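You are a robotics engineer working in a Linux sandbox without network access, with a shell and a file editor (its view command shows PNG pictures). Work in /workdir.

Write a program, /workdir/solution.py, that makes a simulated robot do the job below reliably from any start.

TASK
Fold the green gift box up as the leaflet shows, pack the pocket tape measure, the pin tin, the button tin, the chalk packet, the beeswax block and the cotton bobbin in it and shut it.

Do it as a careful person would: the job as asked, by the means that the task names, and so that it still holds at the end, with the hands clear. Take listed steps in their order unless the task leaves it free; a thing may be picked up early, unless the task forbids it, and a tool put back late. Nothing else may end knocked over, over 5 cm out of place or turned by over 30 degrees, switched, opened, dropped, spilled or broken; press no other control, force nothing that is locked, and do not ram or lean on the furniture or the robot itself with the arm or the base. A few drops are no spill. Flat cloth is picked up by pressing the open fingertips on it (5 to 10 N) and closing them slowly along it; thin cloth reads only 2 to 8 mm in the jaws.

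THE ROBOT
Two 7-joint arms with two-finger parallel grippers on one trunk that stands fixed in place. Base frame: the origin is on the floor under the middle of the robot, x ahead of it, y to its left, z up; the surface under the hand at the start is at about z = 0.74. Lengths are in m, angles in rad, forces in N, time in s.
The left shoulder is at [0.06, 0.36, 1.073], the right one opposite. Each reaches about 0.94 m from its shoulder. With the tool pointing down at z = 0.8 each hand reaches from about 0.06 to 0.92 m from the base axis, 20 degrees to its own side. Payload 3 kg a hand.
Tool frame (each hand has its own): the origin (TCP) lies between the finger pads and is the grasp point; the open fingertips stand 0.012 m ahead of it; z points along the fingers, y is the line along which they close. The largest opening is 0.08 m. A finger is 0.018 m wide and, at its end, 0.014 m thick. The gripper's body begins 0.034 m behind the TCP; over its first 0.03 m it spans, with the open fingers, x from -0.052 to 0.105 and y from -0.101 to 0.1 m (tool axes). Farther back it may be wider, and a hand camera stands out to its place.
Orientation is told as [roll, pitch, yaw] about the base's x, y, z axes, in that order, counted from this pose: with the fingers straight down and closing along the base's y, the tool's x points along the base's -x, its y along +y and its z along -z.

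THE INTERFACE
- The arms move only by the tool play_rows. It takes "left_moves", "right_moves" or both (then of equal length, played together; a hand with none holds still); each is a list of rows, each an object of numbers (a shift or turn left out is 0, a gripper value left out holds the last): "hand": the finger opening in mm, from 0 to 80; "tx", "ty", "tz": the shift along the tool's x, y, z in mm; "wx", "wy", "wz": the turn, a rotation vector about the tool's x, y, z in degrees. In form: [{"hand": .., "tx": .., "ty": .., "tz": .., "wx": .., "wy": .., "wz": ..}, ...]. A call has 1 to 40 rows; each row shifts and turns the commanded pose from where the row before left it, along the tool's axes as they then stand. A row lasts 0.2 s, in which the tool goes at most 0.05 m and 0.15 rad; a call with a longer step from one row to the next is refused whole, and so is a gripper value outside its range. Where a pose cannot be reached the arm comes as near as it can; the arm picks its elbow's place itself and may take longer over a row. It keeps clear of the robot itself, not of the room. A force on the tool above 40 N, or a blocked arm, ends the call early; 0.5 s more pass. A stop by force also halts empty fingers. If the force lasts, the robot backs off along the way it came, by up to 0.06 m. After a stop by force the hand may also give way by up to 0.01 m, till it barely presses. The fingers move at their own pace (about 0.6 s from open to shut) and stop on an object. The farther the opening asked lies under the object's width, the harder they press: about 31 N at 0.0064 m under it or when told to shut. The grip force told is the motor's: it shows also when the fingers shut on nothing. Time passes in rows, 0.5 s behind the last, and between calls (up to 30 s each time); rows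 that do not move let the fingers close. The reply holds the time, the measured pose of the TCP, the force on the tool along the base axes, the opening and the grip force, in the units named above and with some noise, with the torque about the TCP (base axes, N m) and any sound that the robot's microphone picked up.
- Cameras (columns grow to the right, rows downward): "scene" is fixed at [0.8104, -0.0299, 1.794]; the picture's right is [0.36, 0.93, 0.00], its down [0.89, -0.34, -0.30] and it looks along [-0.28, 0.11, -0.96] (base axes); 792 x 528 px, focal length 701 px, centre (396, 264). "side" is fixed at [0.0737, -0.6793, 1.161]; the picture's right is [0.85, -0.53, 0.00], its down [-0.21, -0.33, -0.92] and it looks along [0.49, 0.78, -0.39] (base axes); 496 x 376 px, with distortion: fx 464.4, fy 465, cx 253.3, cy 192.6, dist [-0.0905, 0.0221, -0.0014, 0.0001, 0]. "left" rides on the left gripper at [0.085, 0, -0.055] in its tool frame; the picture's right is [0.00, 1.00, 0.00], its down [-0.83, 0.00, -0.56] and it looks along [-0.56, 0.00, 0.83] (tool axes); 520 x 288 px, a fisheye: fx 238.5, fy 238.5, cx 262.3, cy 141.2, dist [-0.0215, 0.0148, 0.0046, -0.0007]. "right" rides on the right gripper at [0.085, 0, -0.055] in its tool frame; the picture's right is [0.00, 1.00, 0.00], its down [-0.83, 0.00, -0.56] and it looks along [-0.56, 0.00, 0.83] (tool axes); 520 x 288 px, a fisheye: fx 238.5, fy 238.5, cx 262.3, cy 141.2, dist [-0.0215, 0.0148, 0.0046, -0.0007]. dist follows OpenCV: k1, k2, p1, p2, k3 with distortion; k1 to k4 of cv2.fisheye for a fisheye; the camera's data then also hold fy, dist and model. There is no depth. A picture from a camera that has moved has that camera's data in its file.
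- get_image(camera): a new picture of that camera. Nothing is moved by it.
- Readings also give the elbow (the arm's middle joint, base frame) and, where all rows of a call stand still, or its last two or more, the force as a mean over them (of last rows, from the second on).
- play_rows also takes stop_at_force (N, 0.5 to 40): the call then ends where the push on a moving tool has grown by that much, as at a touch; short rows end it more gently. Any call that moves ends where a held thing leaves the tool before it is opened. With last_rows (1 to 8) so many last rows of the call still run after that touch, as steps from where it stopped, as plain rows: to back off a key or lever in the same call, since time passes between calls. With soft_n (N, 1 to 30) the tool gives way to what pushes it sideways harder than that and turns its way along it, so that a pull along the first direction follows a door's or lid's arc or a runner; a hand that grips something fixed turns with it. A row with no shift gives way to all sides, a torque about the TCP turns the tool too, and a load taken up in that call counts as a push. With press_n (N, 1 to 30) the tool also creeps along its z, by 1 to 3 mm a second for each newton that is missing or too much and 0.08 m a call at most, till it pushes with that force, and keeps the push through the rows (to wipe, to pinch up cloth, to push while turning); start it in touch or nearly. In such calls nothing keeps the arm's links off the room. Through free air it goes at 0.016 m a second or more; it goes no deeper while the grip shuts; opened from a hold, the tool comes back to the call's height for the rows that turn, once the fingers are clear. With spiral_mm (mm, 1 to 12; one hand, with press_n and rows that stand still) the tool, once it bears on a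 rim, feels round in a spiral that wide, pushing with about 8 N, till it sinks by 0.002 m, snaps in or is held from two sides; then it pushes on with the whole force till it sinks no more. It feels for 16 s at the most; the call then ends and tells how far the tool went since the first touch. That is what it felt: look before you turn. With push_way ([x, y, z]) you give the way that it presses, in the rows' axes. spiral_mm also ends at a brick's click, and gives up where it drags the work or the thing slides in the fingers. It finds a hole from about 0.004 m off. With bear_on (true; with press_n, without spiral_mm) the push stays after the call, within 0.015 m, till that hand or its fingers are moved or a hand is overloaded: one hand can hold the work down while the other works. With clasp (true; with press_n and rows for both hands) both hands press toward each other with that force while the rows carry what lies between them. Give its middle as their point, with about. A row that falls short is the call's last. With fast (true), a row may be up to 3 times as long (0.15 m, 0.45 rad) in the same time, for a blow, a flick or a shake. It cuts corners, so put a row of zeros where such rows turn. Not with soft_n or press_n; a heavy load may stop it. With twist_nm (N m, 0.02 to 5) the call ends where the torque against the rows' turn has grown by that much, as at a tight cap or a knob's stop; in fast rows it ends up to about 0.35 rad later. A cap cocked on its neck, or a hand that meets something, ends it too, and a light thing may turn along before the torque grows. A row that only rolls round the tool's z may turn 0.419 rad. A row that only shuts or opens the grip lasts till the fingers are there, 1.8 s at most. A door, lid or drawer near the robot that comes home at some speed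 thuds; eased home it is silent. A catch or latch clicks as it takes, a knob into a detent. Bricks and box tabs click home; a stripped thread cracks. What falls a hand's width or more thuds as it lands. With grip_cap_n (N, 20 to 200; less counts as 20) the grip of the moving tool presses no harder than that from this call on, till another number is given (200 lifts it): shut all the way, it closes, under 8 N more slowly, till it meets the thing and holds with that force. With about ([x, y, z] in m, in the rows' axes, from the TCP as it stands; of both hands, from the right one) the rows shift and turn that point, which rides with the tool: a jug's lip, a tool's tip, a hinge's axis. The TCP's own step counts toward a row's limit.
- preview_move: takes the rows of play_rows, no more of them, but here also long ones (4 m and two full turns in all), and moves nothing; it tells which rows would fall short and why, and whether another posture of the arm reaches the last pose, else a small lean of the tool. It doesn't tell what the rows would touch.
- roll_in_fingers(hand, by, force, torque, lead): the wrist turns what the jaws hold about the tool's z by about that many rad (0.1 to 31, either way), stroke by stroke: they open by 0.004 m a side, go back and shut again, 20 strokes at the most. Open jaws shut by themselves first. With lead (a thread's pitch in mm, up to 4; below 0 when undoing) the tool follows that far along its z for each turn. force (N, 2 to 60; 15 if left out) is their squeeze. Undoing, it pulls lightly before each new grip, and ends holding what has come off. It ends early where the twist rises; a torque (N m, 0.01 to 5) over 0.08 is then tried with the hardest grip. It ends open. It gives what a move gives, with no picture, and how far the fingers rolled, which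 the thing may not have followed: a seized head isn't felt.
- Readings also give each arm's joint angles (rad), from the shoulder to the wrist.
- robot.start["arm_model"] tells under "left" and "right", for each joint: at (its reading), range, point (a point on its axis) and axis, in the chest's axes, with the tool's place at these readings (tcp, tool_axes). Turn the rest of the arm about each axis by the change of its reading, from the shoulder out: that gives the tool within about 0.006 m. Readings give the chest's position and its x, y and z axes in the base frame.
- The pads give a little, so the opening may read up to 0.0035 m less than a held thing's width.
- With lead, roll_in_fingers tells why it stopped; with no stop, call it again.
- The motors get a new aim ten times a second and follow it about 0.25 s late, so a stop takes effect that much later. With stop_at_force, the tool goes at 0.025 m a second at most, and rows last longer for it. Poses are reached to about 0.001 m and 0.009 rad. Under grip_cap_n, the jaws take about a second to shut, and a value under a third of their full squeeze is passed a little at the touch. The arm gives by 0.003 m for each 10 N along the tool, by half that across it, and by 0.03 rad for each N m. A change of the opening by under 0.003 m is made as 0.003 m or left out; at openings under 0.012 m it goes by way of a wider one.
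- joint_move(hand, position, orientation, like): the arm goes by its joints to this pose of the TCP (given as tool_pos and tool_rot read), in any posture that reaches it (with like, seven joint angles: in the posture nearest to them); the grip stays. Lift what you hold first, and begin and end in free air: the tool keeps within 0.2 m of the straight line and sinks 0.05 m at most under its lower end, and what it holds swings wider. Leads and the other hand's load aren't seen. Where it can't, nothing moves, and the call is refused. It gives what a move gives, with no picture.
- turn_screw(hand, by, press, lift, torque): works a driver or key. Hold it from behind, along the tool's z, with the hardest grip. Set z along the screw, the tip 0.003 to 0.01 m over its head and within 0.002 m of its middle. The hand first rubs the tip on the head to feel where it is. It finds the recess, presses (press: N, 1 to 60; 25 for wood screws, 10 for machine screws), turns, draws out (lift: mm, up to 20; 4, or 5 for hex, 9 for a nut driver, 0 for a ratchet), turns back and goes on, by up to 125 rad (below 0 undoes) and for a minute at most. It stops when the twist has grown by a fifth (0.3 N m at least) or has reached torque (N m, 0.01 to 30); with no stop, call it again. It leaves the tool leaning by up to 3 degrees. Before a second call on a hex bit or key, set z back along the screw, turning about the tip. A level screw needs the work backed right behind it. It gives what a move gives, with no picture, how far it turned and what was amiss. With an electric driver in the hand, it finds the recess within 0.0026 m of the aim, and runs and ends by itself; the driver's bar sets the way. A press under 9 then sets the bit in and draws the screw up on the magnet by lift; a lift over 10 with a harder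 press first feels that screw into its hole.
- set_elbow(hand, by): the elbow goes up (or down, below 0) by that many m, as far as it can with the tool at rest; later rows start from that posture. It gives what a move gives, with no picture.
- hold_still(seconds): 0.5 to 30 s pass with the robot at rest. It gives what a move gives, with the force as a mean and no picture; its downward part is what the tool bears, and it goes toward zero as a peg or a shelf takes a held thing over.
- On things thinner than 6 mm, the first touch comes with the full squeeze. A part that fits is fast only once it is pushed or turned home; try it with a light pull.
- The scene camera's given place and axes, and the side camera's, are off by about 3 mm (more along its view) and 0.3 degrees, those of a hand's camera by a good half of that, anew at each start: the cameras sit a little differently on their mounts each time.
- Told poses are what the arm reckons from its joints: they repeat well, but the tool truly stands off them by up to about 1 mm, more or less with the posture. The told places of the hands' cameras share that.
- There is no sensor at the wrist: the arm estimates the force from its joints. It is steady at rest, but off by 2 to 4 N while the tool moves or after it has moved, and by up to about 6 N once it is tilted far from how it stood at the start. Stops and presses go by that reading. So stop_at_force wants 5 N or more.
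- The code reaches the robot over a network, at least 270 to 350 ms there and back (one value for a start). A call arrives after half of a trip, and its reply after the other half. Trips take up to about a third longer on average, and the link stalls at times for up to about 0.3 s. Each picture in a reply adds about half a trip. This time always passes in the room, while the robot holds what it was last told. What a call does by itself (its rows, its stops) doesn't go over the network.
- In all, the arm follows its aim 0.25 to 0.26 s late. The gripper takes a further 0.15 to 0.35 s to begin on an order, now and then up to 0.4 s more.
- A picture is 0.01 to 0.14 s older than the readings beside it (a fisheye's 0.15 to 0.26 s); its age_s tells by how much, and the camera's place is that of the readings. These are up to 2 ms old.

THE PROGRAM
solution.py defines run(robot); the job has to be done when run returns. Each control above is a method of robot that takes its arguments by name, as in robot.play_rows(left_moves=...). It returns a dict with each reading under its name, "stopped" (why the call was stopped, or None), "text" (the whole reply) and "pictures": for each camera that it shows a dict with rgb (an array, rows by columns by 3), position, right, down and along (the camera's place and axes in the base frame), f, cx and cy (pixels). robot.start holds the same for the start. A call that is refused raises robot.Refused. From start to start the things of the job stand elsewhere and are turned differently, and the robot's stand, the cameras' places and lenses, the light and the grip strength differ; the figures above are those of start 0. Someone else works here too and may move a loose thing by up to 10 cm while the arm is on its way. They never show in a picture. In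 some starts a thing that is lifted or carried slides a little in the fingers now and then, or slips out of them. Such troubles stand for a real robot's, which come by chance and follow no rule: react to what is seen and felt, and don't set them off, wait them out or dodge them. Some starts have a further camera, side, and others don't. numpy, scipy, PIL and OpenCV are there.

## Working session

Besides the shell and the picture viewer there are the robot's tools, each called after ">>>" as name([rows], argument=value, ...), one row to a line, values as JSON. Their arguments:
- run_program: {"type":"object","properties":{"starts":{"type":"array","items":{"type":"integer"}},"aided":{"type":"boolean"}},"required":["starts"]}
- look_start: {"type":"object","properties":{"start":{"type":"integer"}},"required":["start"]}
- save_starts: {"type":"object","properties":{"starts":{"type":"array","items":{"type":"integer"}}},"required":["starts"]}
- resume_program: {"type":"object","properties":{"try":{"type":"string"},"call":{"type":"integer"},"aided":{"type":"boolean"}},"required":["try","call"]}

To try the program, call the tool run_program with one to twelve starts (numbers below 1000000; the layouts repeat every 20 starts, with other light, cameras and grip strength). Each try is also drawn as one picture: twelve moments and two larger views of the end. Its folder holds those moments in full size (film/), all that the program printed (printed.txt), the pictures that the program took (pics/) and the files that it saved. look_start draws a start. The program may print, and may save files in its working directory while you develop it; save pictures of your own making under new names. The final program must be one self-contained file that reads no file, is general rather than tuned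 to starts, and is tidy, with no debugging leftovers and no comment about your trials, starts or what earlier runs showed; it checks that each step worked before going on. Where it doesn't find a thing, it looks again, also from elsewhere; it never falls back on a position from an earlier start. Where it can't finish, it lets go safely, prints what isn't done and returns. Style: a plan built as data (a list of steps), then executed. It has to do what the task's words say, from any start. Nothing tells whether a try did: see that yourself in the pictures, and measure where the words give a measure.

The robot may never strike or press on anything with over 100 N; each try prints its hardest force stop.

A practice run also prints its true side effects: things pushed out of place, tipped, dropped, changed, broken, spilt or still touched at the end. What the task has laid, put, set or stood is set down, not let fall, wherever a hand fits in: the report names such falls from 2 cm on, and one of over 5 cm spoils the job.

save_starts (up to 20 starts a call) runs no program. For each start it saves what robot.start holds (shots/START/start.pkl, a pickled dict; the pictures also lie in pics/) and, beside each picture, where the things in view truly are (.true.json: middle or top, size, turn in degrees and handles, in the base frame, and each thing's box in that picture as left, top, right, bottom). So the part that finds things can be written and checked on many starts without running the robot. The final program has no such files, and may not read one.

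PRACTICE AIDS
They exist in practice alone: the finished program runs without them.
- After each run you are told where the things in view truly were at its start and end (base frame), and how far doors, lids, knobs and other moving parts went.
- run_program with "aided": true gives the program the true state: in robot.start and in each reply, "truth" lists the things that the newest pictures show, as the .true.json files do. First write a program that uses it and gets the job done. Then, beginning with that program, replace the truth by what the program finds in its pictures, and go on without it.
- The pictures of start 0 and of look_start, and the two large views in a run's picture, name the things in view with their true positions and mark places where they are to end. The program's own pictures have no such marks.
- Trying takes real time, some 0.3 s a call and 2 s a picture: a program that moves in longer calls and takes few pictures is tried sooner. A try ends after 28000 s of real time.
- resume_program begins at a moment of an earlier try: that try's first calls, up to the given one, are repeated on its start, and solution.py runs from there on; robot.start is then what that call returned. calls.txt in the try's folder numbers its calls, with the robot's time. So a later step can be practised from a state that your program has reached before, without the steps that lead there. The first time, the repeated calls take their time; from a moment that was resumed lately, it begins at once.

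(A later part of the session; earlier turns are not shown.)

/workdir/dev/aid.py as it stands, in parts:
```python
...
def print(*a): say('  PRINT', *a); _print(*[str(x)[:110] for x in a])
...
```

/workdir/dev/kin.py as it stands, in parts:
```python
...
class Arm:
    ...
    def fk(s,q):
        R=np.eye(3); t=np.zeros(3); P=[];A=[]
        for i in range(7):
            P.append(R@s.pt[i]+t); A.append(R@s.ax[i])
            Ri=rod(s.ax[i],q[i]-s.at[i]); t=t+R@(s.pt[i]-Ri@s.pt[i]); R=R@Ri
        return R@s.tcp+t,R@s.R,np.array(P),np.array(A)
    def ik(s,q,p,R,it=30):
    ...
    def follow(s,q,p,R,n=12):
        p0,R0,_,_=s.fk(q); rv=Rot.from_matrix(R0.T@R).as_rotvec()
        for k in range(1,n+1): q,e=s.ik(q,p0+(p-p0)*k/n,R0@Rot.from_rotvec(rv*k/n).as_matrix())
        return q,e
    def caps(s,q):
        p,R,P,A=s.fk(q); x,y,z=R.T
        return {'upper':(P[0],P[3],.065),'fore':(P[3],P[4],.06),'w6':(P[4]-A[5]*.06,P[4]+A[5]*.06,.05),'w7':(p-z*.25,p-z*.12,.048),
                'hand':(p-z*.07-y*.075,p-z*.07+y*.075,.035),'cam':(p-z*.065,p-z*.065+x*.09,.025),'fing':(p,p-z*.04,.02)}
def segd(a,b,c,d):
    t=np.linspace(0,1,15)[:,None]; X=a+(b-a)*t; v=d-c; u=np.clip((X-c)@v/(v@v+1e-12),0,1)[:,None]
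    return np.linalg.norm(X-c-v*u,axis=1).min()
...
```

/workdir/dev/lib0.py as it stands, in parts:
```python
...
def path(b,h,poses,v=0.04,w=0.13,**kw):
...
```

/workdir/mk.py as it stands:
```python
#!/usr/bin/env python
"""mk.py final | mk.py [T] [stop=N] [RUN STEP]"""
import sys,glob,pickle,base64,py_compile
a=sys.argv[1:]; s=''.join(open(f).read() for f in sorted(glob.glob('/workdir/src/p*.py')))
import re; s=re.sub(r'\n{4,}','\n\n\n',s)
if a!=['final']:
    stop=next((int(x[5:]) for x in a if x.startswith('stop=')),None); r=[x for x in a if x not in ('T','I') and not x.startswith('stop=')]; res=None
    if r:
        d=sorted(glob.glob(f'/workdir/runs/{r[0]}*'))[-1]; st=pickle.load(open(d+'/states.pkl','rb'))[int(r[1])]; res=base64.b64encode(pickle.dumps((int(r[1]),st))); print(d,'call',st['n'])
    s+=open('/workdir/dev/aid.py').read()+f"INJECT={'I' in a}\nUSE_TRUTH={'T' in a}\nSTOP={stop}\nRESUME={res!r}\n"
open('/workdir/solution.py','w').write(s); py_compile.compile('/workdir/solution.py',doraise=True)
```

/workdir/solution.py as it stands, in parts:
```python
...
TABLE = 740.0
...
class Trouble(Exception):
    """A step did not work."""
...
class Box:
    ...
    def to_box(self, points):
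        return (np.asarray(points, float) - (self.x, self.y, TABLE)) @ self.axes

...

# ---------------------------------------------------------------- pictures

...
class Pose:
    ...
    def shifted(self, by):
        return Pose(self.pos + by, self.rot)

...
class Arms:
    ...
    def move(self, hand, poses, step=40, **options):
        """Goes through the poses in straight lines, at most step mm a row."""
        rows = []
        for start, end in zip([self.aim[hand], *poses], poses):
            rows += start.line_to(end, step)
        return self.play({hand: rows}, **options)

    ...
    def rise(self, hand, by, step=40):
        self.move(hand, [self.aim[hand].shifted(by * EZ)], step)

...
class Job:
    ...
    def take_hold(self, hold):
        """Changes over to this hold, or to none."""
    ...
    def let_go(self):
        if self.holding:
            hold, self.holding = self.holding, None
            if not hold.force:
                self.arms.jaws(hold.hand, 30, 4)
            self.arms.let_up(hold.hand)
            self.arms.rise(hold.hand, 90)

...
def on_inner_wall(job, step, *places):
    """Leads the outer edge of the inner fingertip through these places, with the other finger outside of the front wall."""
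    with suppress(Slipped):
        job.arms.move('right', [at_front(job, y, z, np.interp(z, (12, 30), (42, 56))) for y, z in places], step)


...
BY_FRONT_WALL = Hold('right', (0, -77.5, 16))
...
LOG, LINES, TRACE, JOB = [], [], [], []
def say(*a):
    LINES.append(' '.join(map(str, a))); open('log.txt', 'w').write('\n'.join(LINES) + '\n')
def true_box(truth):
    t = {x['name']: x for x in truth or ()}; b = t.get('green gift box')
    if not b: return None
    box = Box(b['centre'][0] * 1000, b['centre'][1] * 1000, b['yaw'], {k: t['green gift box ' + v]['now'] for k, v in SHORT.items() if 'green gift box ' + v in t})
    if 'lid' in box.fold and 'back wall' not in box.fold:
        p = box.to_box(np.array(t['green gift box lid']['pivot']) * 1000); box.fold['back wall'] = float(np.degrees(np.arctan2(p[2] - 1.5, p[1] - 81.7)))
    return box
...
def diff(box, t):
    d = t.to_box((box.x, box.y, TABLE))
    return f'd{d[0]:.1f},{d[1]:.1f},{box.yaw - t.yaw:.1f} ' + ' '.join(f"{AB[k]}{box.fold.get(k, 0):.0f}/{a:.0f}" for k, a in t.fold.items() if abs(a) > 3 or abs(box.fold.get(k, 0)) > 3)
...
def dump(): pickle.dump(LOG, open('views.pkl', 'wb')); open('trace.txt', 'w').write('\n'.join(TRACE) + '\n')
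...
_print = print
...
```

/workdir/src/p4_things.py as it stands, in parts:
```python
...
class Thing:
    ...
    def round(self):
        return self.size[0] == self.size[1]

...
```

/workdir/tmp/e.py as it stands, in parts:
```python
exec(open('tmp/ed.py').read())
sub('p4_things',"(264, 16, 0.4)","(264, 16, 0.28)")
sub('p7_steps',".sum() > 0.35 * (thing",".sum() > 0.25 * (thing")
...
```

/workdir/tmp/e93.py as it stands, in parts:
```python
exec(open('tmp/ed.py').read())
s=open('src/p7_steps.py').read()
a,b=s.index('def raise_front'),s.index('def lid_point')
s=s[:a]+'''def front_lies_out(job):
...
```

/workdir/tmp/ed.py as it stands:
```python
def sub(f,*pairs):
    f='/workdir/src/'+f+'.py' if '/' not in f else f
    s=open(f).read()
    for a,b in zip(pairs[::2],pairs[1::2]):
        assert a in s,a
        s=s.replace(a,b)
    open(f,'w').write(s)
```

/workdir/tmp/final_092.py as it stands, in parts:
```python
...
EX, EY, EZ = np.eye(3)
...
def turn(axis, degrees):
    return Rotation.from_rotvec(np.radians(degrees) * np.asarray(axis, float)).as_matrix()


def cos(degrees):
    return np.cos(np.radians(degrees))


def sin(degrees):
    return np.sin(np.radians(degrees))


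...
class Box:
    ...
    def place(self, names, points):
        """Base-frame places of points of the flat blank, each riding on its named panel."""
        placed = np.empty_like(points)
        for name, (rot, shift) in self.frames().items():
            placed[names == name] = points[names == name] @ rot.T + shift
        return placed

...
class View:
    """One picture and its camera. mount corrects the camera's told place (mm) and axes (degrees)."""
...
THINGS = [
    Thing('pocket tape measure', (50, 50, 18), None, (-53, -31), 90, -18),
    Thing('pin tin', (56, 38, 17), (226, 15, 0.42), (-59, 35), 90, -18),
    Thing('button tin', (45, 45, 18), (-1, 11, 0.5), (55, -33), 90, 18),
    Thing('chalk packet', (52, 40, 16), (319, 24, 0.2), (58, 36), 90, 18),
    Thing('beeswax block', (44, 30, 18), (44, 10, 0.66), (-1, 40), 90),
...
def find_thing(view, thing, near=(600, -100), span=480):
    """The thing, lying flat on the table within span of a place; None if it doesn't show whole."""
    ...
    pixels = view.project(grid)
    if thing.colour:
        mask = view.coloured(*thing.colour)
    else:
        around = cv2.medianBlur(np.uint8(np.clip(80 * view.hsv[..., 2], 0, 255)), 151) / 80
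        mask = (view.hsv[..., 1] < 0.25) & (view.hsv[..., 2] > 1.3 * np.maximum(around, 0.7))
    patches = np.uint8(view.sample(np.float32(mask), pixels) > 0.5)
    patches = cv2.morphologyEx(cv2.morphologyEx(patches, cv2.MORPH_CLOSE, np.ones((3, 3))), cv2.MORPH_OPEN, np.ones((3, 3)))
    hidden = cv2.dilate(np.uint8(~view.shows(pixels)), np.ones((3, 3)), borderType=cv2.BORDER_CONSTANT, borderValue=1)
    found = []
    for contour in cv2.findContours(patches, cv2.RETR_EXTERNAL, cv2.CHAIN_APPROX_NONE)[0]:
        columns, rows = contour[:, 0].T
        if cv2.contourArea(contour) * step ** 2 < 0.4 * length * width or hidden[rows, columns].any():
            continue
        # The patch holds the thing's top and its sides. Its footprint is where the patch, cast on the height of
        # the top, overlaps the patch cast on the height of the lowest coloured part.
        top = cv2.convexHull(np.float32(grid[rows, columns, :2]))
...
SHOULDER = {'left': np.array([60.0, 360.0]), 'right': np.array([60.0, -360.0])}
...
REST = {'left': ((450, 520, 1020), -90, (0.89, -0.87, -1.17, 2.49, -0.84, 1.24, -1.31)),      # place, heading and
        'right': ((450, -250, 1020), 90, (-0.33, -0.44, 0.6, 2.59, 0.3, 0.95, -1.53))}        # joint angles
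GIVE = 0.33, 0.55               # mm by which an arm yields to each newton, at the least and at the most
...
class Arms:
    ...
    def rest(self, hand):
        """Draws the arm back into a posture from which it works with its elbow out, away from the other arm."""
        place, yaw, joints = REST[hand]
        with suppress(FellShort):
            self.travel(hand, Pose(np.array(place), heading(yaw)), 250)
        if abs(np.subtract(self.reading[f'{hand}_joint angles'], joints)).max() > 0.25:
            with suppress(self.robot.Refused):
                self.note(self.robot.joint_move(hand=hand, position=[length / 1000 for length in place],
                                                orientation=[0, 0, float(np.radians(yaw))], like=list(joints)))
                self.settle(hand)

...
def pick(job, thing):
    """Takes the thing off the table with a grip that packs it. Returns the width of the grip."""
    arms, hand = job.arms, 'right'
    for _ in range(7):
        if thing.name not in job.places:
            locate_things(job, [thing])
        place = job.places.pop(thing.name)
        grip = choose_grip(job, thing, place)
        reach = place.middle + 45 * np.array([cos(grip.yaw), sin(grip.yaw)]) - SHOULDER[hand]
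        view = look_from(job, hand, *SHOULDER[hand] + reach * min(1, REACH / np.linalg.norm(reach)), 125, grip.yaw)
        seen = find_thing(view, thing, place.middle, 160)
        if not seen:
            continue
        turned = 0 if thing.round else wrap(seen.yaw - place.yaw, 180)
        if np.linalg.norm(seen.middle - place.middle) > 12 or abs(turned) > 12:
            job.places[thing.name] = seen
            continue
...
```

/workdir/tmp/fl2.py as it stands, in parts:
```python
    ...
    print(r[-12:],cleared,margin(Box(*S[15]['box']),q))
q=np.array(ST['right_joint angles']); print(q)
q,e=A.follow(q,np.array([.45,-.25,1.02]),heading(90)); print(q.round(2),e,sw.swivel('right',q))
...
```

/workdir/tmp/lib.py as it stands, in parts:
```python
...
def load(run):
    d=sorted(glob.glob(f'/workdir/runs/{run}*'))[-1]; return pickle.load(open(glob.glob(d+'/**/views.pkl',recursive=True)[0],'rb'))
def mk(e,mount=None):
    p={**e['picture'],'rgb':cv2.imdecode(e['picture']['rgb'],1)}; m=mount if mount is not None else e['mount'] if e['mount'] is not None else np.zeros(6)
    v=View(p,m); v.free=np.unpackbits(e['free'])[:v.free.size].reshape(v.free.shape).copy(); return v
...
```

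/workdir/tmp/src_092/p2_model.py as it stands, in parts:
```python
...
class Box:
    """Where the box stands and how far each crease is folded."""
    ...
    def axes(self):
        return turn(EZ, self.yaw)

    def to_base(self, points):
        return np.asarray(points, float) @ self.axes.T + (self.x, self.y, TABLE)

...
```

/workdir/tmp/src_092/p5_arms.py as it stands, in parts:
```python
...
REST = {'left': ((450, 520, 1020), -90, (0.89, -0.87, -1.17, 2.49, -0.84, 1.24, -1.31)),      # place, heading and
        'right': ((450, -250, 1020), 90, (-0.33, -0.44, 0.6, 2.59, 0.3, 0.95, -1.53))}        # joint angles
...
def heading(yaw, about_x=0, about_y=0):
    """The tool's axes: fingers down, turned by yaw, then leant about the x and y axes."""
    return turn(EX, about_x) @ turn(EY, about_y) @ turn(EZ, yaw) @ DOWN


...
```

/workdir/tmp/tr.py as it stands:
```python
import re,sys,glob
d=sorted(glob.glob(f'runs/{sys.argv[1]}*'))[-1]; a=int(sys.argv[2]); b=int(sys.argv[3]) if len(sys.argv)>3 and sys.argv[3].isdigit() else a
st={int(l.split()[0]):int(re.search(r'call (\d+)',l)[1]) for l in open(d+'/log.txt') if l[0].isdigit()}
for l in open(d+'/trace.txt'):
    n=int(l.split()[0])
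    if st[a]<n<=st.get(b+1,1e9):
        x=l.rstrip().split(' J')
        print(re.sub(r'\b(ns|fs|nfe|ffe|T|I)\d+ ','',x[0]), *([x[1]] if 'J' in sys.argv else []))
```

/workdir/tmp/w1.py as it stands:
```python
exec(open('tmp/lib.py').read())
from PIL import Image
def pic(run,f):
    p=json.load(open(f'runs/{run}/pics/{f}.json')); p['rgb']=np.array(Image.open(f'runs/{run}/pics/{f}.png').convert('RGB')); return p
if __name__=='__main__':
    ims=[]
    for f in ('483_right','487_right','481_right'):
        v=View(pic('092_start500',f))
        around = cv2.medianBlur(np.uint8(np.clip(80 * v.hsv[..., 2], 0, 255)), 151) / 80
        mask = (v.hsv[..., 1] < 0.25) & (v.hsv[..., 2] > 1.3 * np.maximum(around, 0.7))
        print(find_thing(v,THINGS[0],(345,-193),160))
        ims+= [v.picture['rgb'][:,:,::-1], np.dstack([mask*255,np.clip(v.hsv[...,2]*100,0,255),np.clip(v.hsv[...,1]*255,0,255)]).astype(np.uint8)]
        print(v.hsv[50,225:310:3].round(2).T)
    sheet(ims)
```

```bash
cd /workdir; cat > tmp/k5.py <<'E'
import sys; sys.path.insert(0,'dev')
from kin import *
exec(open('tmp/lib.py').read())
S=pickle.load(open(sorted(glob.glob('shots/*/start.pkl'))[0],'rb')); A=Arm(S,'right')
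def clear(q,box):
    c=A.caps(q); 
    a,b=box.to_base((-70,-4,212))/1000,box.to_base((70,-4,212))/1000
    return {k:round(1000*(segd(v[0],v[1],a,b)-v[2])) for k,v in c.items() if k in('fore','w6','w7')}
def go(q,box):
    for p,h in (((0,-77.5,280),90),((0,-77.5,200),90),((0,-77.5,130),0),((0,-77.5,28),0)):
        q,e=A.follow(q,box.to_base(p)/1000,box.axes@heading(h))
    return q
print('logged')
for q,b in (([1.32, 0.73, -0.56, 2.03, 0.7, 0.58, 0.29],(495,107,4)),([1.24, 0.76, -0.62, 2.01, 0.78, 0.62, -0.03],(531,50,7)),([1.37, 0.68, -0.5, 2.08, 0.63, 0.54, 0.41],(444,141,0)),([0.5, 0.63, 0.21, 2.07, -0.27, 0.47, 0.94],(495,104,4)),([0.64, 0.59, 0.17, 2.15, -0.21, 0.43, 0.95],(435,132,0)),([0.28, 0.74, 0.54, 2.0, -0.67, 0.59, 1.14],(442,157,0))):
    print(q,clear(np.array(q),Box(*b)))
q0=np.array(REST['right'][2]); p,R,P,Ax=A.fk(q0)
n=np.linalg.svd(np.vstack([np.cross(Ax,p-P).T,Ax.T]))[2][-1]; n/=abs(n).max()*np.sign(n[0])
for b in ((457,157,0),(495,104,4),(530,50,7)):
  for d in (-0.5,-0.25,0,0.25,0.5):
    q=A.ik(q0+d*n,p,R)[0]; q=go(q,Box(*b)); print(b,d,q.round(2),clear(q,Box(*b)))
E
python tmp/k5.py; grep -n "fold the front\|^1[0-5] " runs/091_start426/log.txt; python tmp/tr.py 091_start426 15 J | sed 's/.*R\[/R[/' | head -12
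```

```text
logged
[1.32, 0.73, -0.56, 2.03, 0.7, 0.58, 0.29] {'fore': 38, 'w6': 5, 'w7': 27}
[1.24, 0.76, -0.62, 2.01, 0.78, 0.62, -0.03] {'fore': 22, 'w6': -17, 'w7': 31}
[1.37, 0.68, -0.5, 2.08, 0.63, 0.54, 0.41] {'fore': 54, 'w6': 20, 'w7': 28}
[0.5, 0.63, 0.21, 2.07, -0.27, 0.47, 0.94] {'fore': 82, 'w6': 61, 'w7': 26}
[0.64, 0.59, 0.17, 2.15, -0.21, 0.43, 0.95] {'fore': 91, 'w6': 71, 'w7': 29}
[0.28, 0.74, 0.54, 2.0, -0.67, 0.59, 1.14] {'fore': 100, 'w6': 93, 'w7': 26}
(457, 157, 0) -0.5 [-1.3  -1.15  2.07  1.92  1.29  0.99  0.11] {'fore': 28, 'w6': -9, 'w7': 26}
(457, 157, 0) -0.25 [-1.41 -0.99  2.22  1.94  1.11  0.84  0.17] {'fore': 33, 'w6': -4, 'w7': 26}
(457, 157, 0) 0 [ 0.39  0.7   0.42  2.   -0.53  0.55  1.19] {'fore': 97, 'w6': 86, 'w7': 26}
(457, 157, 0) 0.25 [ 0.55  0.66  0.27  2.02 -0.34  0.51  1.07] {'fore': 92, 'w6': 76, 'w7': 26}
(457, 157, 0) 0.5 [ 0.72  0.64  0.11  2.02 -0.14  0.48  0.93] {'fore': 86, 'w6': 65, 'w7': 26}
(495, 104, 4) -0.5 [-1.42 -1.1   2.1   1.95  1.25  0.95 -0.07] {'fore': 13, 'w6': -22, 'w7': 26}
(495, 104, 4) -0.25 [-1.53 -0.96  2.24  1.97  1.09  0.81 -0.01] {'fore': 18, 'w6': -19, 'w7': 26}
(495, 104, 4) 0 [ 0.31  0.68  0.39  2.03 -0.49  0.52  0.98] {'fore': 88, 'w6': 69, 'w7': 26}
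(495, 104, 4) 0.25 [ 0.47  0.64  0.23  2.04 -0.3   0.49  0.85] {'fore': 82, 'w6': 58, 'w7': 26}
(495, 104, 4) 0.5 [ 0.65  0.63  0.07  2.05 -0.09  0.47  0.71] {'fore': 73, 'w6': 46, 'w7': 26}
(530, 50, 7) -0.5 [-1.56 -1.06  2.13  1.96  1.22  0.91 -0.23] {'fore': 1, 'w6': -26, 'w7': 26}
(530, 50, 7) -0.25 [ 0.09  0.71  0.49  2.03 -0.62  0.56  0.9 ] {'fore': 84, 'w6': 62, 'w7': 26}
(530, 50, 7) 0 [ 0.23  0.67  0.35  2.04 -0.45  0.51  0.79] {'fore': 78, 'w6': 53, 'w7': 26}
(530, 50, 7) 0.25 [ 0.4   0.63  0.19  2.05 -0.25  0.48  0.66] {'fore': 69, 'w6': 41, 'w7': 26}
(530, 50, 7) 0.5 [ 0.58  0.62  0.03  2.06 -0.04  0.46  0.51] {'fore': 59, 'w6': 27, 'w7': 26}
28:8 fold the front wall over the ears call 111 t277 420,70,-6
39:10 turn the far back ear in call 161 t406 439,156,7
43:11 turn the near back ear in call 178 t446 440,156,7
47:12 crease the near wing call 196 t489 440,155,7
51:13 crease the far wing call 213 t546 442,156,7
56:14 start the flap call 237 t606 444,158,8
59:15 raise the back wall call 246 t634 443,157,8
R[-1,155,29]F1,-1,-1w80e1 0.81,-0.87,-1.28,2.74,-1.01,1.04,-1.06/0.47,1.21,0.77,1.38,-0.83,0.63,-0.30
R[-1,155,119]F-0,-3,-1w80e1 0.81,-0.87,-1.28,2.74,-1.01,1.04,-1.06/0.41,1.05,0.84,1.46,-0.75,0.73,-0.31
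R[-1,155,119]F-0,-2,0w80e0 0.71,-0.92,-1.34,2.64,-1.04,1.11,-1.27/0.41,1.05,0.84,1.45,-0.75,0.73,-0.31
R[-0,-77,200]F0,-1,1w0e1 0.71,-0.92,-1.34,2.64,-1.04,1.11,-1.27/-0.15,0.55,1.07,2.02,-0.61,0.94,-0.46
R[0,-78,74]F-1,-1,-0w40e1 0.71,-0.92,-1.34,2.64,-1.04,1.11,-1.27/0.24,0.64,0.60,2.03,-0.59,0.65,1.09
R[-0,-77,28]F0,-2,-1w40e0 0.71,-0.92,-1.34,2.64,-1.04,1.11,-1.27/0.28,0.74,0.54,2.00,-0.67,0.59,1.14
R[0,-78,28]F-0,-2,-1w9e0 0.71,-0.92,-1.34,2.64,-1.04,1.11,-1.27/0.28,0.74,0.54,2.00,-0.67,0.59,1.14
R[0,-78,28]F-0,-2,-2w9e0 0.74,-0.95,-1.06,2.69,-0.85,1.21,-1.12/0.28,0.74,0.54,2.00,-0.67,0.59,1.14
R[1,-77,28]F0,-2,-1w9e0 1.03,-0.72,-1.67,2.73,-1.22,0.77,-1.01/0.28,0.74,0.54,2.00,-0.67,0.59,1.14
R[0,-77,28]F1,-3,-1w9e0 1.36,-0.80,-2.08,2.64,-1.52,0.68,-0.81/0.28,0.74,0.54,2.00,-0.67,0.59,1.14
R[1,-78,28]F0,-7,2w9e1 1.27,-0.86,-1.97,2.70,-1.33,0.64,-0.93/0.28,0.74,0.54,2.00,-0.67,0.59,1.14
R[1,-78,28]F-0,-5,-0w9e1 1.48,-0.83,-2.10,2.65,-1.58,0.68,-0.65/0.28,0.74,0.54,2.00,-0.67,0.59,1.14
```

```bash
cd /workdir; sed -i '/^print(.logged/,$d' tmp/k5.py; cat >> tmp/k5.py <<'E'
q0=np.array(REST['right'][2]); p,R,P,Ax=A.fk(q0)
n=np.linalg.svd(np.vstack([np.cross(Ax,p-P).T,Ax.T]))[2][-1]; n/=abs(n).max()*np.sign(n[0])
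import re
B=sorted({tuple(map(int,m.groups())) for r in glob.glob('runs/0[89]*/log.txt') for m in [re.search(r'^15 raise.* (\d+),(-?\d+),(-?\d+)$',open(r).read(),re.M)] if m})
print(len(B),np.min(B,0),np.max(B,0))
B=B[::2]
for d in (-0.15,-0.05,0.05,0.15,0.25,0.35):
    qs=A.ik(q0+d*n,p,R)[0]
    c=[clear(go(qs,Box(*b)),Box(*b))['w6'] for b in B]
    print(d,qs.round(2),np.sort(c)[[0,1,2,len(c)//2]],sum(x<15 for x in c))
E
python tmp/k5.py
```

```text
58 [432  36  -4] [560 170  10]
-0.15 [-0.48 -0.49  0.74  2.58  0.39  0.98 -1.6 ] [ 0 61 65 82] 1
-0.05 [-0.38 -0.45  0.65  2.59  0.33  0.96 -1.55] [58 61 62 79] 0
0.05 [-0.28 -0.43  0.55  2.59  0.27  0.94 -1.51] [54 57 57 75] 0
0.15 [-0.18 -0.41  0.45  2.59  0.22  0.93 -1.46] [50 53 53 71] 0
0.25 [-0.08 -0.39  0.35  2.6   0.16  0.92 -1.42] [45 48 48 66] 0
0.35 [ 0.03 -0.38  0.25  2.6   0.11  0.92 -1.39] [40 43 44 62] 0
```

```bash
cd /workdir; cat > tmp/e94.py <<'E'
exec(open('tmp/ed.py').read())
sub('p5_arms',"(-0.33, -0.44, 0.6, 2.59, 0.3, 0.95, -1.53))}        #","(-0.13, -0.4, 0.4, 2.59, 0.19, 0.92, -1.44))}        #",
    ".max() > 0.25:",".max() > 0.12:")
sub('p4_things',"""    hidden = cv2.dilate(""","""    if span < 200 and not thing.colour:      # glints that touch the white disc are cut off
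        cv2.fillPoly(patches, cv2.findContours(patches, cv2.RETR_EXTERNAL, cv2.CHAIN_APPROX_NONE)[0], 1)
        disc = cv2.getStructuringElement(cv2.MORPH_ELLIPSE, (int(0.35 * width / step) * 2 + 1,) * 2)
        patches = cv2.morphologyEx(patches, cv2.MORPH_OPEN, disc)
    hidden = cv2.dilate(""")
sub('p7_steps',"""    for _ in range(7):
        if thing.name not in job.places:""","""    for aside in (0, 0, 40, -40, 0, 60, -60):
        if thing.name not in job.places:""",
"""        reach = place.middle + 45 * np.array([cos(grip.yaw), sin(grip.yaw)]) - SHOULDER[hand]""",
"""        reach = place.middle + (turn(EZ, grip.yaw) @ (45, aside, 0))[:2] - SHOULDER[hand]""")
E
python tmp/e94.py; cat > tmp/w7.py <<'E'
exec(open('tmp/w1.py').read().split("if __name__")[0])
for f in ('483_right','487_right','491_right','495_right','499_right'):
    print(find_thing(View(pic('092_start500',f)),THINGS[0],(345,-193),160))
old={}; exec(open('tmp/final_092.py').read(),old)
for r in sorted(glob.glob('runs/09[01]*/views.pkl')+glob.glob('runs/089*/views.pkl')):
    V=pickle.load(open(r,'rb'))
    for e in V:
        t=next((x for x in e['truth'] or () if x['name']==THINGS[0].name),None)
        if e['cam']=='right' and t and e['n']>150 and e['picture']['position'][2]<0.93 and abs(t['centre'][2]-0.749)<0.002:
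            c=np.array(t['centre'][:2])*1000
            if np.linalg.norm(np.array(e['picture']['position'][:2])*1000-c)>80: continue
            v=mk(e); a,b=old['find_thing'](v,THINGS[0],c,160),find_thing(v,THINGS[0],c,160)
            print(r[5:17],e['n'],*[s and f'{(s.middle-c).round(1)} m{s.misfit:.2f}' for s in (a,b)]); break
E
python tmp/w7.py
```

```text
Sighting(middle=array([ 344.375    , -195.5345459]), yaw=np.float64(-90.0), misfit=np.float64(0.12116899071745124))
Sighting(middle=array([ 344.        , -195.53115845]), yaw=np.float64(-90.0), misfit=np.float64(0.11454153050324976))
Sighting(middle=array([ 344.375     , -195.54400635]), yaw=np.float64(-90.0), misfit=np.float64(0.13475211212078525))
Sighting(middle=array([ 343.99996948, -195.1461792 ]), yaw=np.float64(0.0), misfit=np.float64(0.13246049114445524))
Sighting(middle=array([ 344.        , -195.13819885]), yaw=np.float64(0.0), misfit=np.float64(0.1313603702950219))
089_start245 246 [-0.1 -2. ] m0.11 [-0.2 -1.6] m0.13
089_start246 352 [-3.2 -1.4] m0.15 [-3.2 -0.2] m0.21
089_start264 259 [-2.9  6.7] m0.36 [-3.2 -1.4] m0.12
089_start266 275 [-0.5 -0.8] m0.14 [-0.6 -0.9] m0.19
089_start267 242 [-0.4 -3.6] m0.07 [-0.6 -3.1] m0.14
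089_start268 235 [-0.2 -1.6] m0.10 [-0.2 -1.4] m0.13
089_start271 230 [-0.6 -0.6] m0.13 [-0.6 -0.6] m0.16
089_start274 252 [ 0.4 -0.7] m0.09 [ 0.2 -0.9] m0.11
089_start281 294 [-1.  -0.6] m0.08 [-1.  -1.4] m0.10
089_start289 349 [-0.6  1. ] m0.11 [-0.6  1.2] m0.15
089_start293 365 [-0.7 -0.1] m0.07 [-1.   0.5] m0.11
089_start296 280 [ 0.5 -2. ] m0.10 [ 0.9 -2. ] m0.11
090_start400 307 [-8.  6.] m0.49 [ 0.1 -0.6] m0.14
090_start401 295 [-0.8 -1.5] m0.10 [-1.  -0.4] m0.13
090_start403 339 [-2.9 -1. ] m0.09 [-2.9 -1. ] m0.11
090_start406 294 [-2.7 -1.3] m0.07 [-3.2 -1.4] m0.13
090_start410 296 [-3.6 -0.8] m0.13 [-3.2  0. ] m0.17
090_start413 302 [-0.5  2.2] m0.20 [-1.   1.7] m0.20
090_start415 292 [-1.  -1.7] m0.09 [-1.  -2.1] m0.13
090_start417 238 [0.1 0.5] m0.10 [-0.2  0.6] m0.15
090_start419 270 [-1.8  0.2] m0.08 [-2.1 -0.2] m0.11
091_start422 320 [-1.7 -1.2] m0.10 [-1.7 -1.6] m0.15
091_start424 266 [-2.5  7.6] m0.36 [-2.5 -0.6] m0.15
091_start425 299 [-1.   0.5] m0.09 [-1.1  0.3] m0.13
091_start426 277 [-0.3 -2.3] m0.09 [ 0.5 -2.1] m0.16
091_start427 261 [ 0.9 -0.7] m0.08 [ 0.9 -1.8] m0.10
091_start428 251 [-0.2 -0.2] m0.11 [-0.6 -0.2] m0.10
091_start429 313 [-0.3 -1.9] m0.08 [-0.3 -2. ] m0.09
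091_start431 214 [-1.  -1.1] m0.13 [-1.  -1.3] m0.14
091_start432 275 [-4.  -0.5] m0.09 [-3.2 -0.9] m0.13
091_start434 311 [0.9 0.1] m0.07 [ 0.5 -0.3] m0.09
091_start438 380 None [-1.8 -2.5] m0.15
```

```bash
cd /workdir; cat > dev/x2.py <<'E'

_run, _raise, _squeeze, _roll = run, raise_front, squeeze_front, roll_front
X = {}
def raise_front(job, bite):
    t = true_box(job.robot.truth)
    if t and 'bias' in X:
        d = t.to_box((job.box.x, job.box.y, TABLE)); x, y, _ = t.to_base((d[0], X.pop('bias'), 0)); job.box = replace(job.box, x=x, y=y)
        say('  biased', job.robot.n, diff(job.box, t))
    _raise(job, bite)
def roll_front(job):
    if X.get('fail') == 'raise':
        del X['fail']; job.arms.move('right', [job.arms.aim['right'].shifted(60 * EZ)]); raise Trouble('test after raise')
    _roll(job)
def squeeze_front(job):
    if X.get('fail') == 'roll':
        del X['fail']; on_inner_wall(job, 3, (-44, 37), (-48, 30), (-47, 22)); job.arms.rise('right', 70, 20); say('  test after roll'); return False
    return _squeeze(job)
def run(robot):
    rng = np.random.default_rng(int(np.asarray(robot.start['pictures']['scene']['rgb']).sum()))
    X['bias'] = float(rng.choice([-4.2, -3.5, -3, 2, 3])); X['fail'] = str(rng.choice(['', '', 'raise', 'roll', 'roll']))
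    say('  X', X)
    _run(robot)
    job = JOB[0]
    try:
        job.take_hold(BY_FRONT_WALL); _print('joints', np.round(job.arms.reading['right_joint angles'], 2)); job.let_go()
    except Trouble as e: _print(e)
    finally: dump()
E
./mk.py stop=9; cat dev/x2.py >> solution.py; python -c "import solution"; cp -r src tmp/src_094
```

```text
(no output)
```

>>> run_program(starts=[506,436,429,520,521,522,524,527,528,530,531,534], aided=true)

```text
start 506: the program ran to its end; ended at 510 s after 204 calls; force stops 1, the hardest at 40 N; side effects: none; picture: runs/094_start506/film.png
truly, at the start (base frame, m): green gift box middle [0.466, 0.037, 0.741], turned 12.0 degrees; pocket tape measure middle [0.6, -0.256, 0.749], turned 162.0 degrees; green gift box inside top [0.466, 0.039, 0.743], turned 12.0 degrees; pin tin middle [0.304, -0.157, 0.748], turned -22.0 degrees; button tin middle [0.35, -0.27, 0.749], turned 56.0 degrees; chalk packet middle [0.502, -0.253, 0.748], turned 55.0 degrees; beeswax block middle [0.417, -0.348, 0.749], turned 55.0 degrees; cotton bobbin middle [0.514, -0.385, 0.749], turned 59.0 degrees; green gift box right side middle [0.581, 0.062, 0.741], turned to 0.0 degrees (shut 90.0, open 0.0); green gift box right front ear middle [0.603, -0.043, 0.741], turned to -0.0 degrees (shut 90.0, open 0.0); green gift box front wall middle [0.489, -0.067, 0.741], turned to -0.0 degrees (shut 90.0, open 0.0); green gift box wall top middle [0.495, -0.095, 0.741], turned to -0.0 degrees (shut 90.0, open 0.0); green gift box inner wall middle [0.501, -0.122, 0.741], turned to -0.0 degrees (shut 90.0, open 0.0); green gift box right back ear middle [0.558, 0.166, 0.741], turned to 0.0 degrees (shut 90.0, open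 0.0); leaflet middle [0.759, 0.191, 0.873], turned -79.0 degrees; green gift box back wall middle [0.444, 0.142, 0.741], turned to -0.0 degrees (shut 90.0, open 0.0)
truly, at the end (base frame, m): green gift box middle [0.418, 0.062, 0.742], turned -6.0 degrees; pocket tape measure middle [0.6, -0.256, 0.749], turned 162.0 degrees; green gift box inside top [0.418, 0.064, 0.743], turned -6.0 degrees; pin tin middle [0.304, -0.157, 0.748], turned -22.0 degrees; button tin middle [0.35, -0.27, 0.749], turned 56.0 degrees; chalk packet middle [0.502, -0.253, 0.748], turned 55.0 degrees; beeswax block middle [0.417, -0.348, 0.749], turned 55.0 degrees; cotton bobbin middle [0.514, -0.385, 0.749], turned 59.0 degrees; green gift box wall top middle [0.41, -0.016, 0.792], turned to 85.6 degrees (shut 90.0, open 0.0); green gift box inner wall middle [0.411, -0.012, 0.767], turned to 93.5 degrees (shut 90.0, open 0.0); green gift box front wall middle [0.41, -0.019, 0.767], turned to 89.4 degrees (shut 90.0, open 0.0); green gift box right front ear middle [0.473, -0.022, 0.767], turned to 89.6 degrees (shut 90.0, open 0.0); green gift box left front ear middle [0.348, -0.01, 0.767], turned to 89.6 degrees (shut 90.0, open 0.0); green gift box right side middle [0.51, 0.053, 0.767], turned to 89.0 degrees (shut 90.0, open 0.0); green gift box left side middle [0.327, 0.071, 0.767], turned to 89.0 degrees (shut 90.0, open 0.0); green gift box back wall middle [0.429, 0.168, 0.742], turned to -0.0 degrees (shut 90.0, open 0.0)
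truly, parts that move: green gift box right side turns from 90 (shut) to 0 (open) degrees: 0 at the start, 0 to 139.2 on the way, 89 at the end; green gift box right front ear turns from 90 (shut) to 0 (open) degrees: -0 at the start, -6.7 to 139.2 on the way, 89.6 at the end; green gift box front wall turns from 90 (shut) to 0 (open) degrees: -0 at the start, -0 to 91.6 on the way, 89.4 at the end; green gift box wall top turns from 90 (shut) to 0 (open) degrees: -0 at the start, -0 to 97.3 on the way, 85.6 at the end; green gift box inner wall turns from 90 (shut) to 0 (open) degrees: -0 at the start, -0 to 101.8 on the way, 93.5 at the end; green gift box right back ear turns from 90 (shut) to 0 (open) degrees: 0 at the start, -6.7 to 0 on the way, -1 at the end; green gift box back wall turns from 90 (shut) to 0 (open) degrees: -0 at the start, -0.8 to 1.5 on the way, -0 at the end; green gift box left back ear turns from 90 (shut) to 0 (open) degrees: 0 at the start, -12.4 to 0 on the way, -1.1 at the end
fold the front wall over the ears: stopped in row 7 (right hand): the force on the tool passed its limit at 40
done
joints [ 0.38  0.5   0.32  2.37 -0.48  0.33  1.22]

start 436: the program ran to its end; ended at 512 s after 204 calls; force stops 1, the hardest at 40 N; side effects: none; picture: runs/094_start436/film.png
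truly, at the start (base frame, m): green gift box middle [0.509, 0.208, 0.741], turned 19.0 degrees; pocket tape measure middle [0.35, -0.023, 0.749], turned -113.0 degrees; green gift box inside top [0.509, 0.209, 0.743], turned 19.0 degrees; pin tin middle [0.459, -0.241, 0.748], turned -135.0 degrees; button tin middle [0.349, -0.13, 0.749], turned 118.0 degrees; chalk packet middle [0.636, -0.178, 0.748], turned 127.0 degrees; beeswax block middle [0.524, -0.093, 0.749], turned -106.0 degrees; cotton bobbin middle [0.442, -0.161, 0.749], turned 69.0 degrees; green gift box front wall middle [0.544, 0.107, 0.741], turned to -0.0 degrees (shut 90.0, open 0.0); green gift box wall top middle [0.553, 0.08, 0.741], turned to -0.0 degrees (shut 90.0, open 0.0); green gift box inner wall middle [0.562, 0.054, 0.741], turned to -0.0 degrees (shut 90.0, open 0.0); green gift box right front ear middle [0.654, 0.144, 0.741], turned to -0.0 degrees (shut 90.0, open 0.0); green gift box right side middle [0.62, 0.246, 0.741], turned to 0.0 degrees (shut 90.0, open 0.0); green gift box left front ear middle [0.434, 0.068, 0.741], turned to -0.0 degrees (shut 90.0, open 0.0); green gift box left side middle [0.399, 0.17, 0.741], turned to 0.0 degrees (shut 90.0, open 0.0); green gift box back wall middle [0.474, 0.309, 0.741], turned to -0.0 degrees (shut 90.0, open 0.0)
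truly, at the end (base frame, m): green gift box middle [0.42, 0.234, 0.742], turned -5.0 degrees; pocket tape measure middle [0.35, -0.023, 0.749], turned -113.0 degrees; green gift box inside top [0.42, 0.235, 0.743], turned -5.0 degrees; pin tin middle [0.459, -0.241, 0.748], turned -135.0 degrees; button tin middle [0.349, -0.13, 0.749], turned 118.0 degrees; chalk packet middle [0.636, -0.178, 0.748], turned 127.0 degrees; beeswax block middle [0.524, -0.093, 0.749], turned -106.0 degrees; cotton bobbin middle [0.442, -0.161, 0.749], turned 69.0 degrees; green gift box wall top middle [0.413, 0.155, 0.792], turned to 80.0 degrees (shut 90.0, open 0.0); green gift box inner wall middle [0.413, 0.159, 0.768], turned to 99.0 degrees (shut 90.0, open 0.0); green gift box front wall middle [0.413, 0.152, 0.767], turned to 89.5 degrees (shut 90.0, open 0.0); green gift box right front ear middle [0.476, 0.15, 0.767], turned to 89.6 degrees (shut 90.0, open 0.0); green gift box left front ear middle [0.351, 0.161, 0.767], turned to 89.6 degrees (shut 90.0, open 0.0); green gift box right side middle [0.512, 0.225, 0.767], turned to 88.8 degrees (shut 90.0, open 0.0); green gift box left side middle [0.329, 0.242, 0.767], turned to 88.8 degrees (shut 90.0, open 0.0); green gift box back wall middle [0.43, 0.34, 0.741], turned to -0.0 degrees (shut 90.0, open 0.0)
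truly, parts that move: green gift box front wall turns from 90 (shut) to 0 (open) degrees: -0 at the start, -0 to 92.5 on the way, 89.5 at the end; green gift box wall top turns from 90 (shut) to 0 (open) degrees: -0 at the start, -0 to 97.3 on the way, 80 at the end; green gift box inner wall turns from 90 (shut) to 0 (open) degrees: -0 at the start, -0 to 106.8 on the way, 99 at the end; green gift box right front ear turns from 90 (shut) to 0 (open) degrees: -0 at the start, -6.6 to 137.9 on the way, 89.6 at the end; green gift box right side turns from 90 (shut) to 0 (open) degrees: 0 at the start, 0 to 139 on the way, 88.8 at the end; green gift box left front ear turns from 90 (shut) to 0 (open) degrees: -0 at the start, -9.6 to 137.5 on the way, 89.6 at the end; green gift box left side turns from 90 (shut) to 0 (open) degrees: 0 at the start, 0 to 140.7 on the way, 88.8 at the end; green gift box back wall turns from 90 (shut) to 0 (open) degrees: -0 at the start, -0.9 to 0.3 on the way, -0 at the end
fold the front wall over the ears: stopped in row 3 (left hand): the force on the tool passed its limit at 40 
done
joints [ 0.7   0.73  0.27  1.88 -0.34  0.57  1.28]

start 429: the program ran to its end; ended at 484 s after 195 calls; force stops 0; side effects: none; picture: runs/094_start429/film.png
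truly, at the start (base frame, m): green gift box middle [0.563, 0.165, 0.741], turned 25.0 degrees; pocket tape measure middle [0.691, -0.119, 0.749], turned -133.0 degrees; green gift box inside top [0.562, 0.166, 0.743], turned 25.0 degrees; pin tin middle [0.457, -0.047, 0.748], turned 125.0 degrees; button tin middle [0.612, -0.179, 0.749], turned 175.0 degrees; chalk packet middle [0.463, -0.325, 0.748], turned -7.0 degrees; beeswax block middle [0.49, -0.18, 0.749], turned 165.0 degrees; cotton bobbin middle [0.816, -0.227, 0.749], turned -116.0 degrees; green gift box right side middle [0.669, 0.213, 0.741], turned to 0.0 degrees (shut 90.0, open 0.0); green gift box right back ear middle [0.625, 0.31, 0.741], turned to 0.0 degrees (shut 90.0, open 0.0); green gift box right front ear middle [0.714, 0.116, 0.741], turned to -0.0 degrees (shut 90.0, open 0.0); green gift box back wall middle [0.519, 0.262, 0.741], turned to -0.0 degrees (shut 90.0, open 0.0); leaflet middle [0.907, 0.175, 0.873], turned -98.0 degrees; green gift box front wall middle [0.608, 0.068, 0.741], turned to -0.0 degrees (shut 90.0, open 0.0); green gift box wall top middle [0.62, 0.042, 0.741], turned to -0.0 degrees (shut 90.0, open 0.0); green gift box right lid wing middle [0.571, 0.401, 0.741], turned to 0.0 degrees (shut 90.0, open 0.0)
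truly, at the end (base frame, m): green gift box middle [0.497, 0.226, 0.742], turned -3.0 degrees; pocket tape measure middle [0.691, -0.119, 0.749], turned -133.0 degrees; green gift box inside top [0.497, 0.228, 0.743], turned -3.0 degrees; pin tin middle [0.457, -0.047, 0.748], turned 125.0 degrees; button tin middle [0.612, -0.179, 0.749], turned 175.0 degrees; chalk packet middle [0.463, -0.325, 0.748], turned -7.0 degrees; beeswax block middle [0.49, -0.18, 0.749], turned 165.0 degrees; cotton bobbin middle [0.816, -0.227, 0.749], turned -116.0 degrees; green gift box wall top middle [0.494, 0.147, 0.792], turned to 80.9 degrees (shut 90.0, open 0.0); green gift box inner wall middle [0.494, 0.151, 0.768], turned to 98.1 degrees (shut 90.0, open 0.0); green gift box front wall middle [0.494, 0.144, 0.767], turned to 89.5 degrees (shut 90.0, open 0.0); green gift box left front ear middle [0.431, 0.15, 0.767], turned to 89.6 degrees (shut 90.0, open 0.0); green gift box right front ear middle [0.556, 0.145, 0.767], turned to 89.6 degrees (shut 90.0, open 0.0); green gift box left side middle [0.405, 0.23, 0.767], turned to 88.8 degrees (shut 90.0, open 0.0); green gift box right side middle [0.589, 0.222, 0.767], turned to 88.8 degrees (shut 90.0, open 0.0); green gift box back wall middle [0.502, 0.333, 0.741], turned to -0.0 degrees (shut 90.0, open 0.0)
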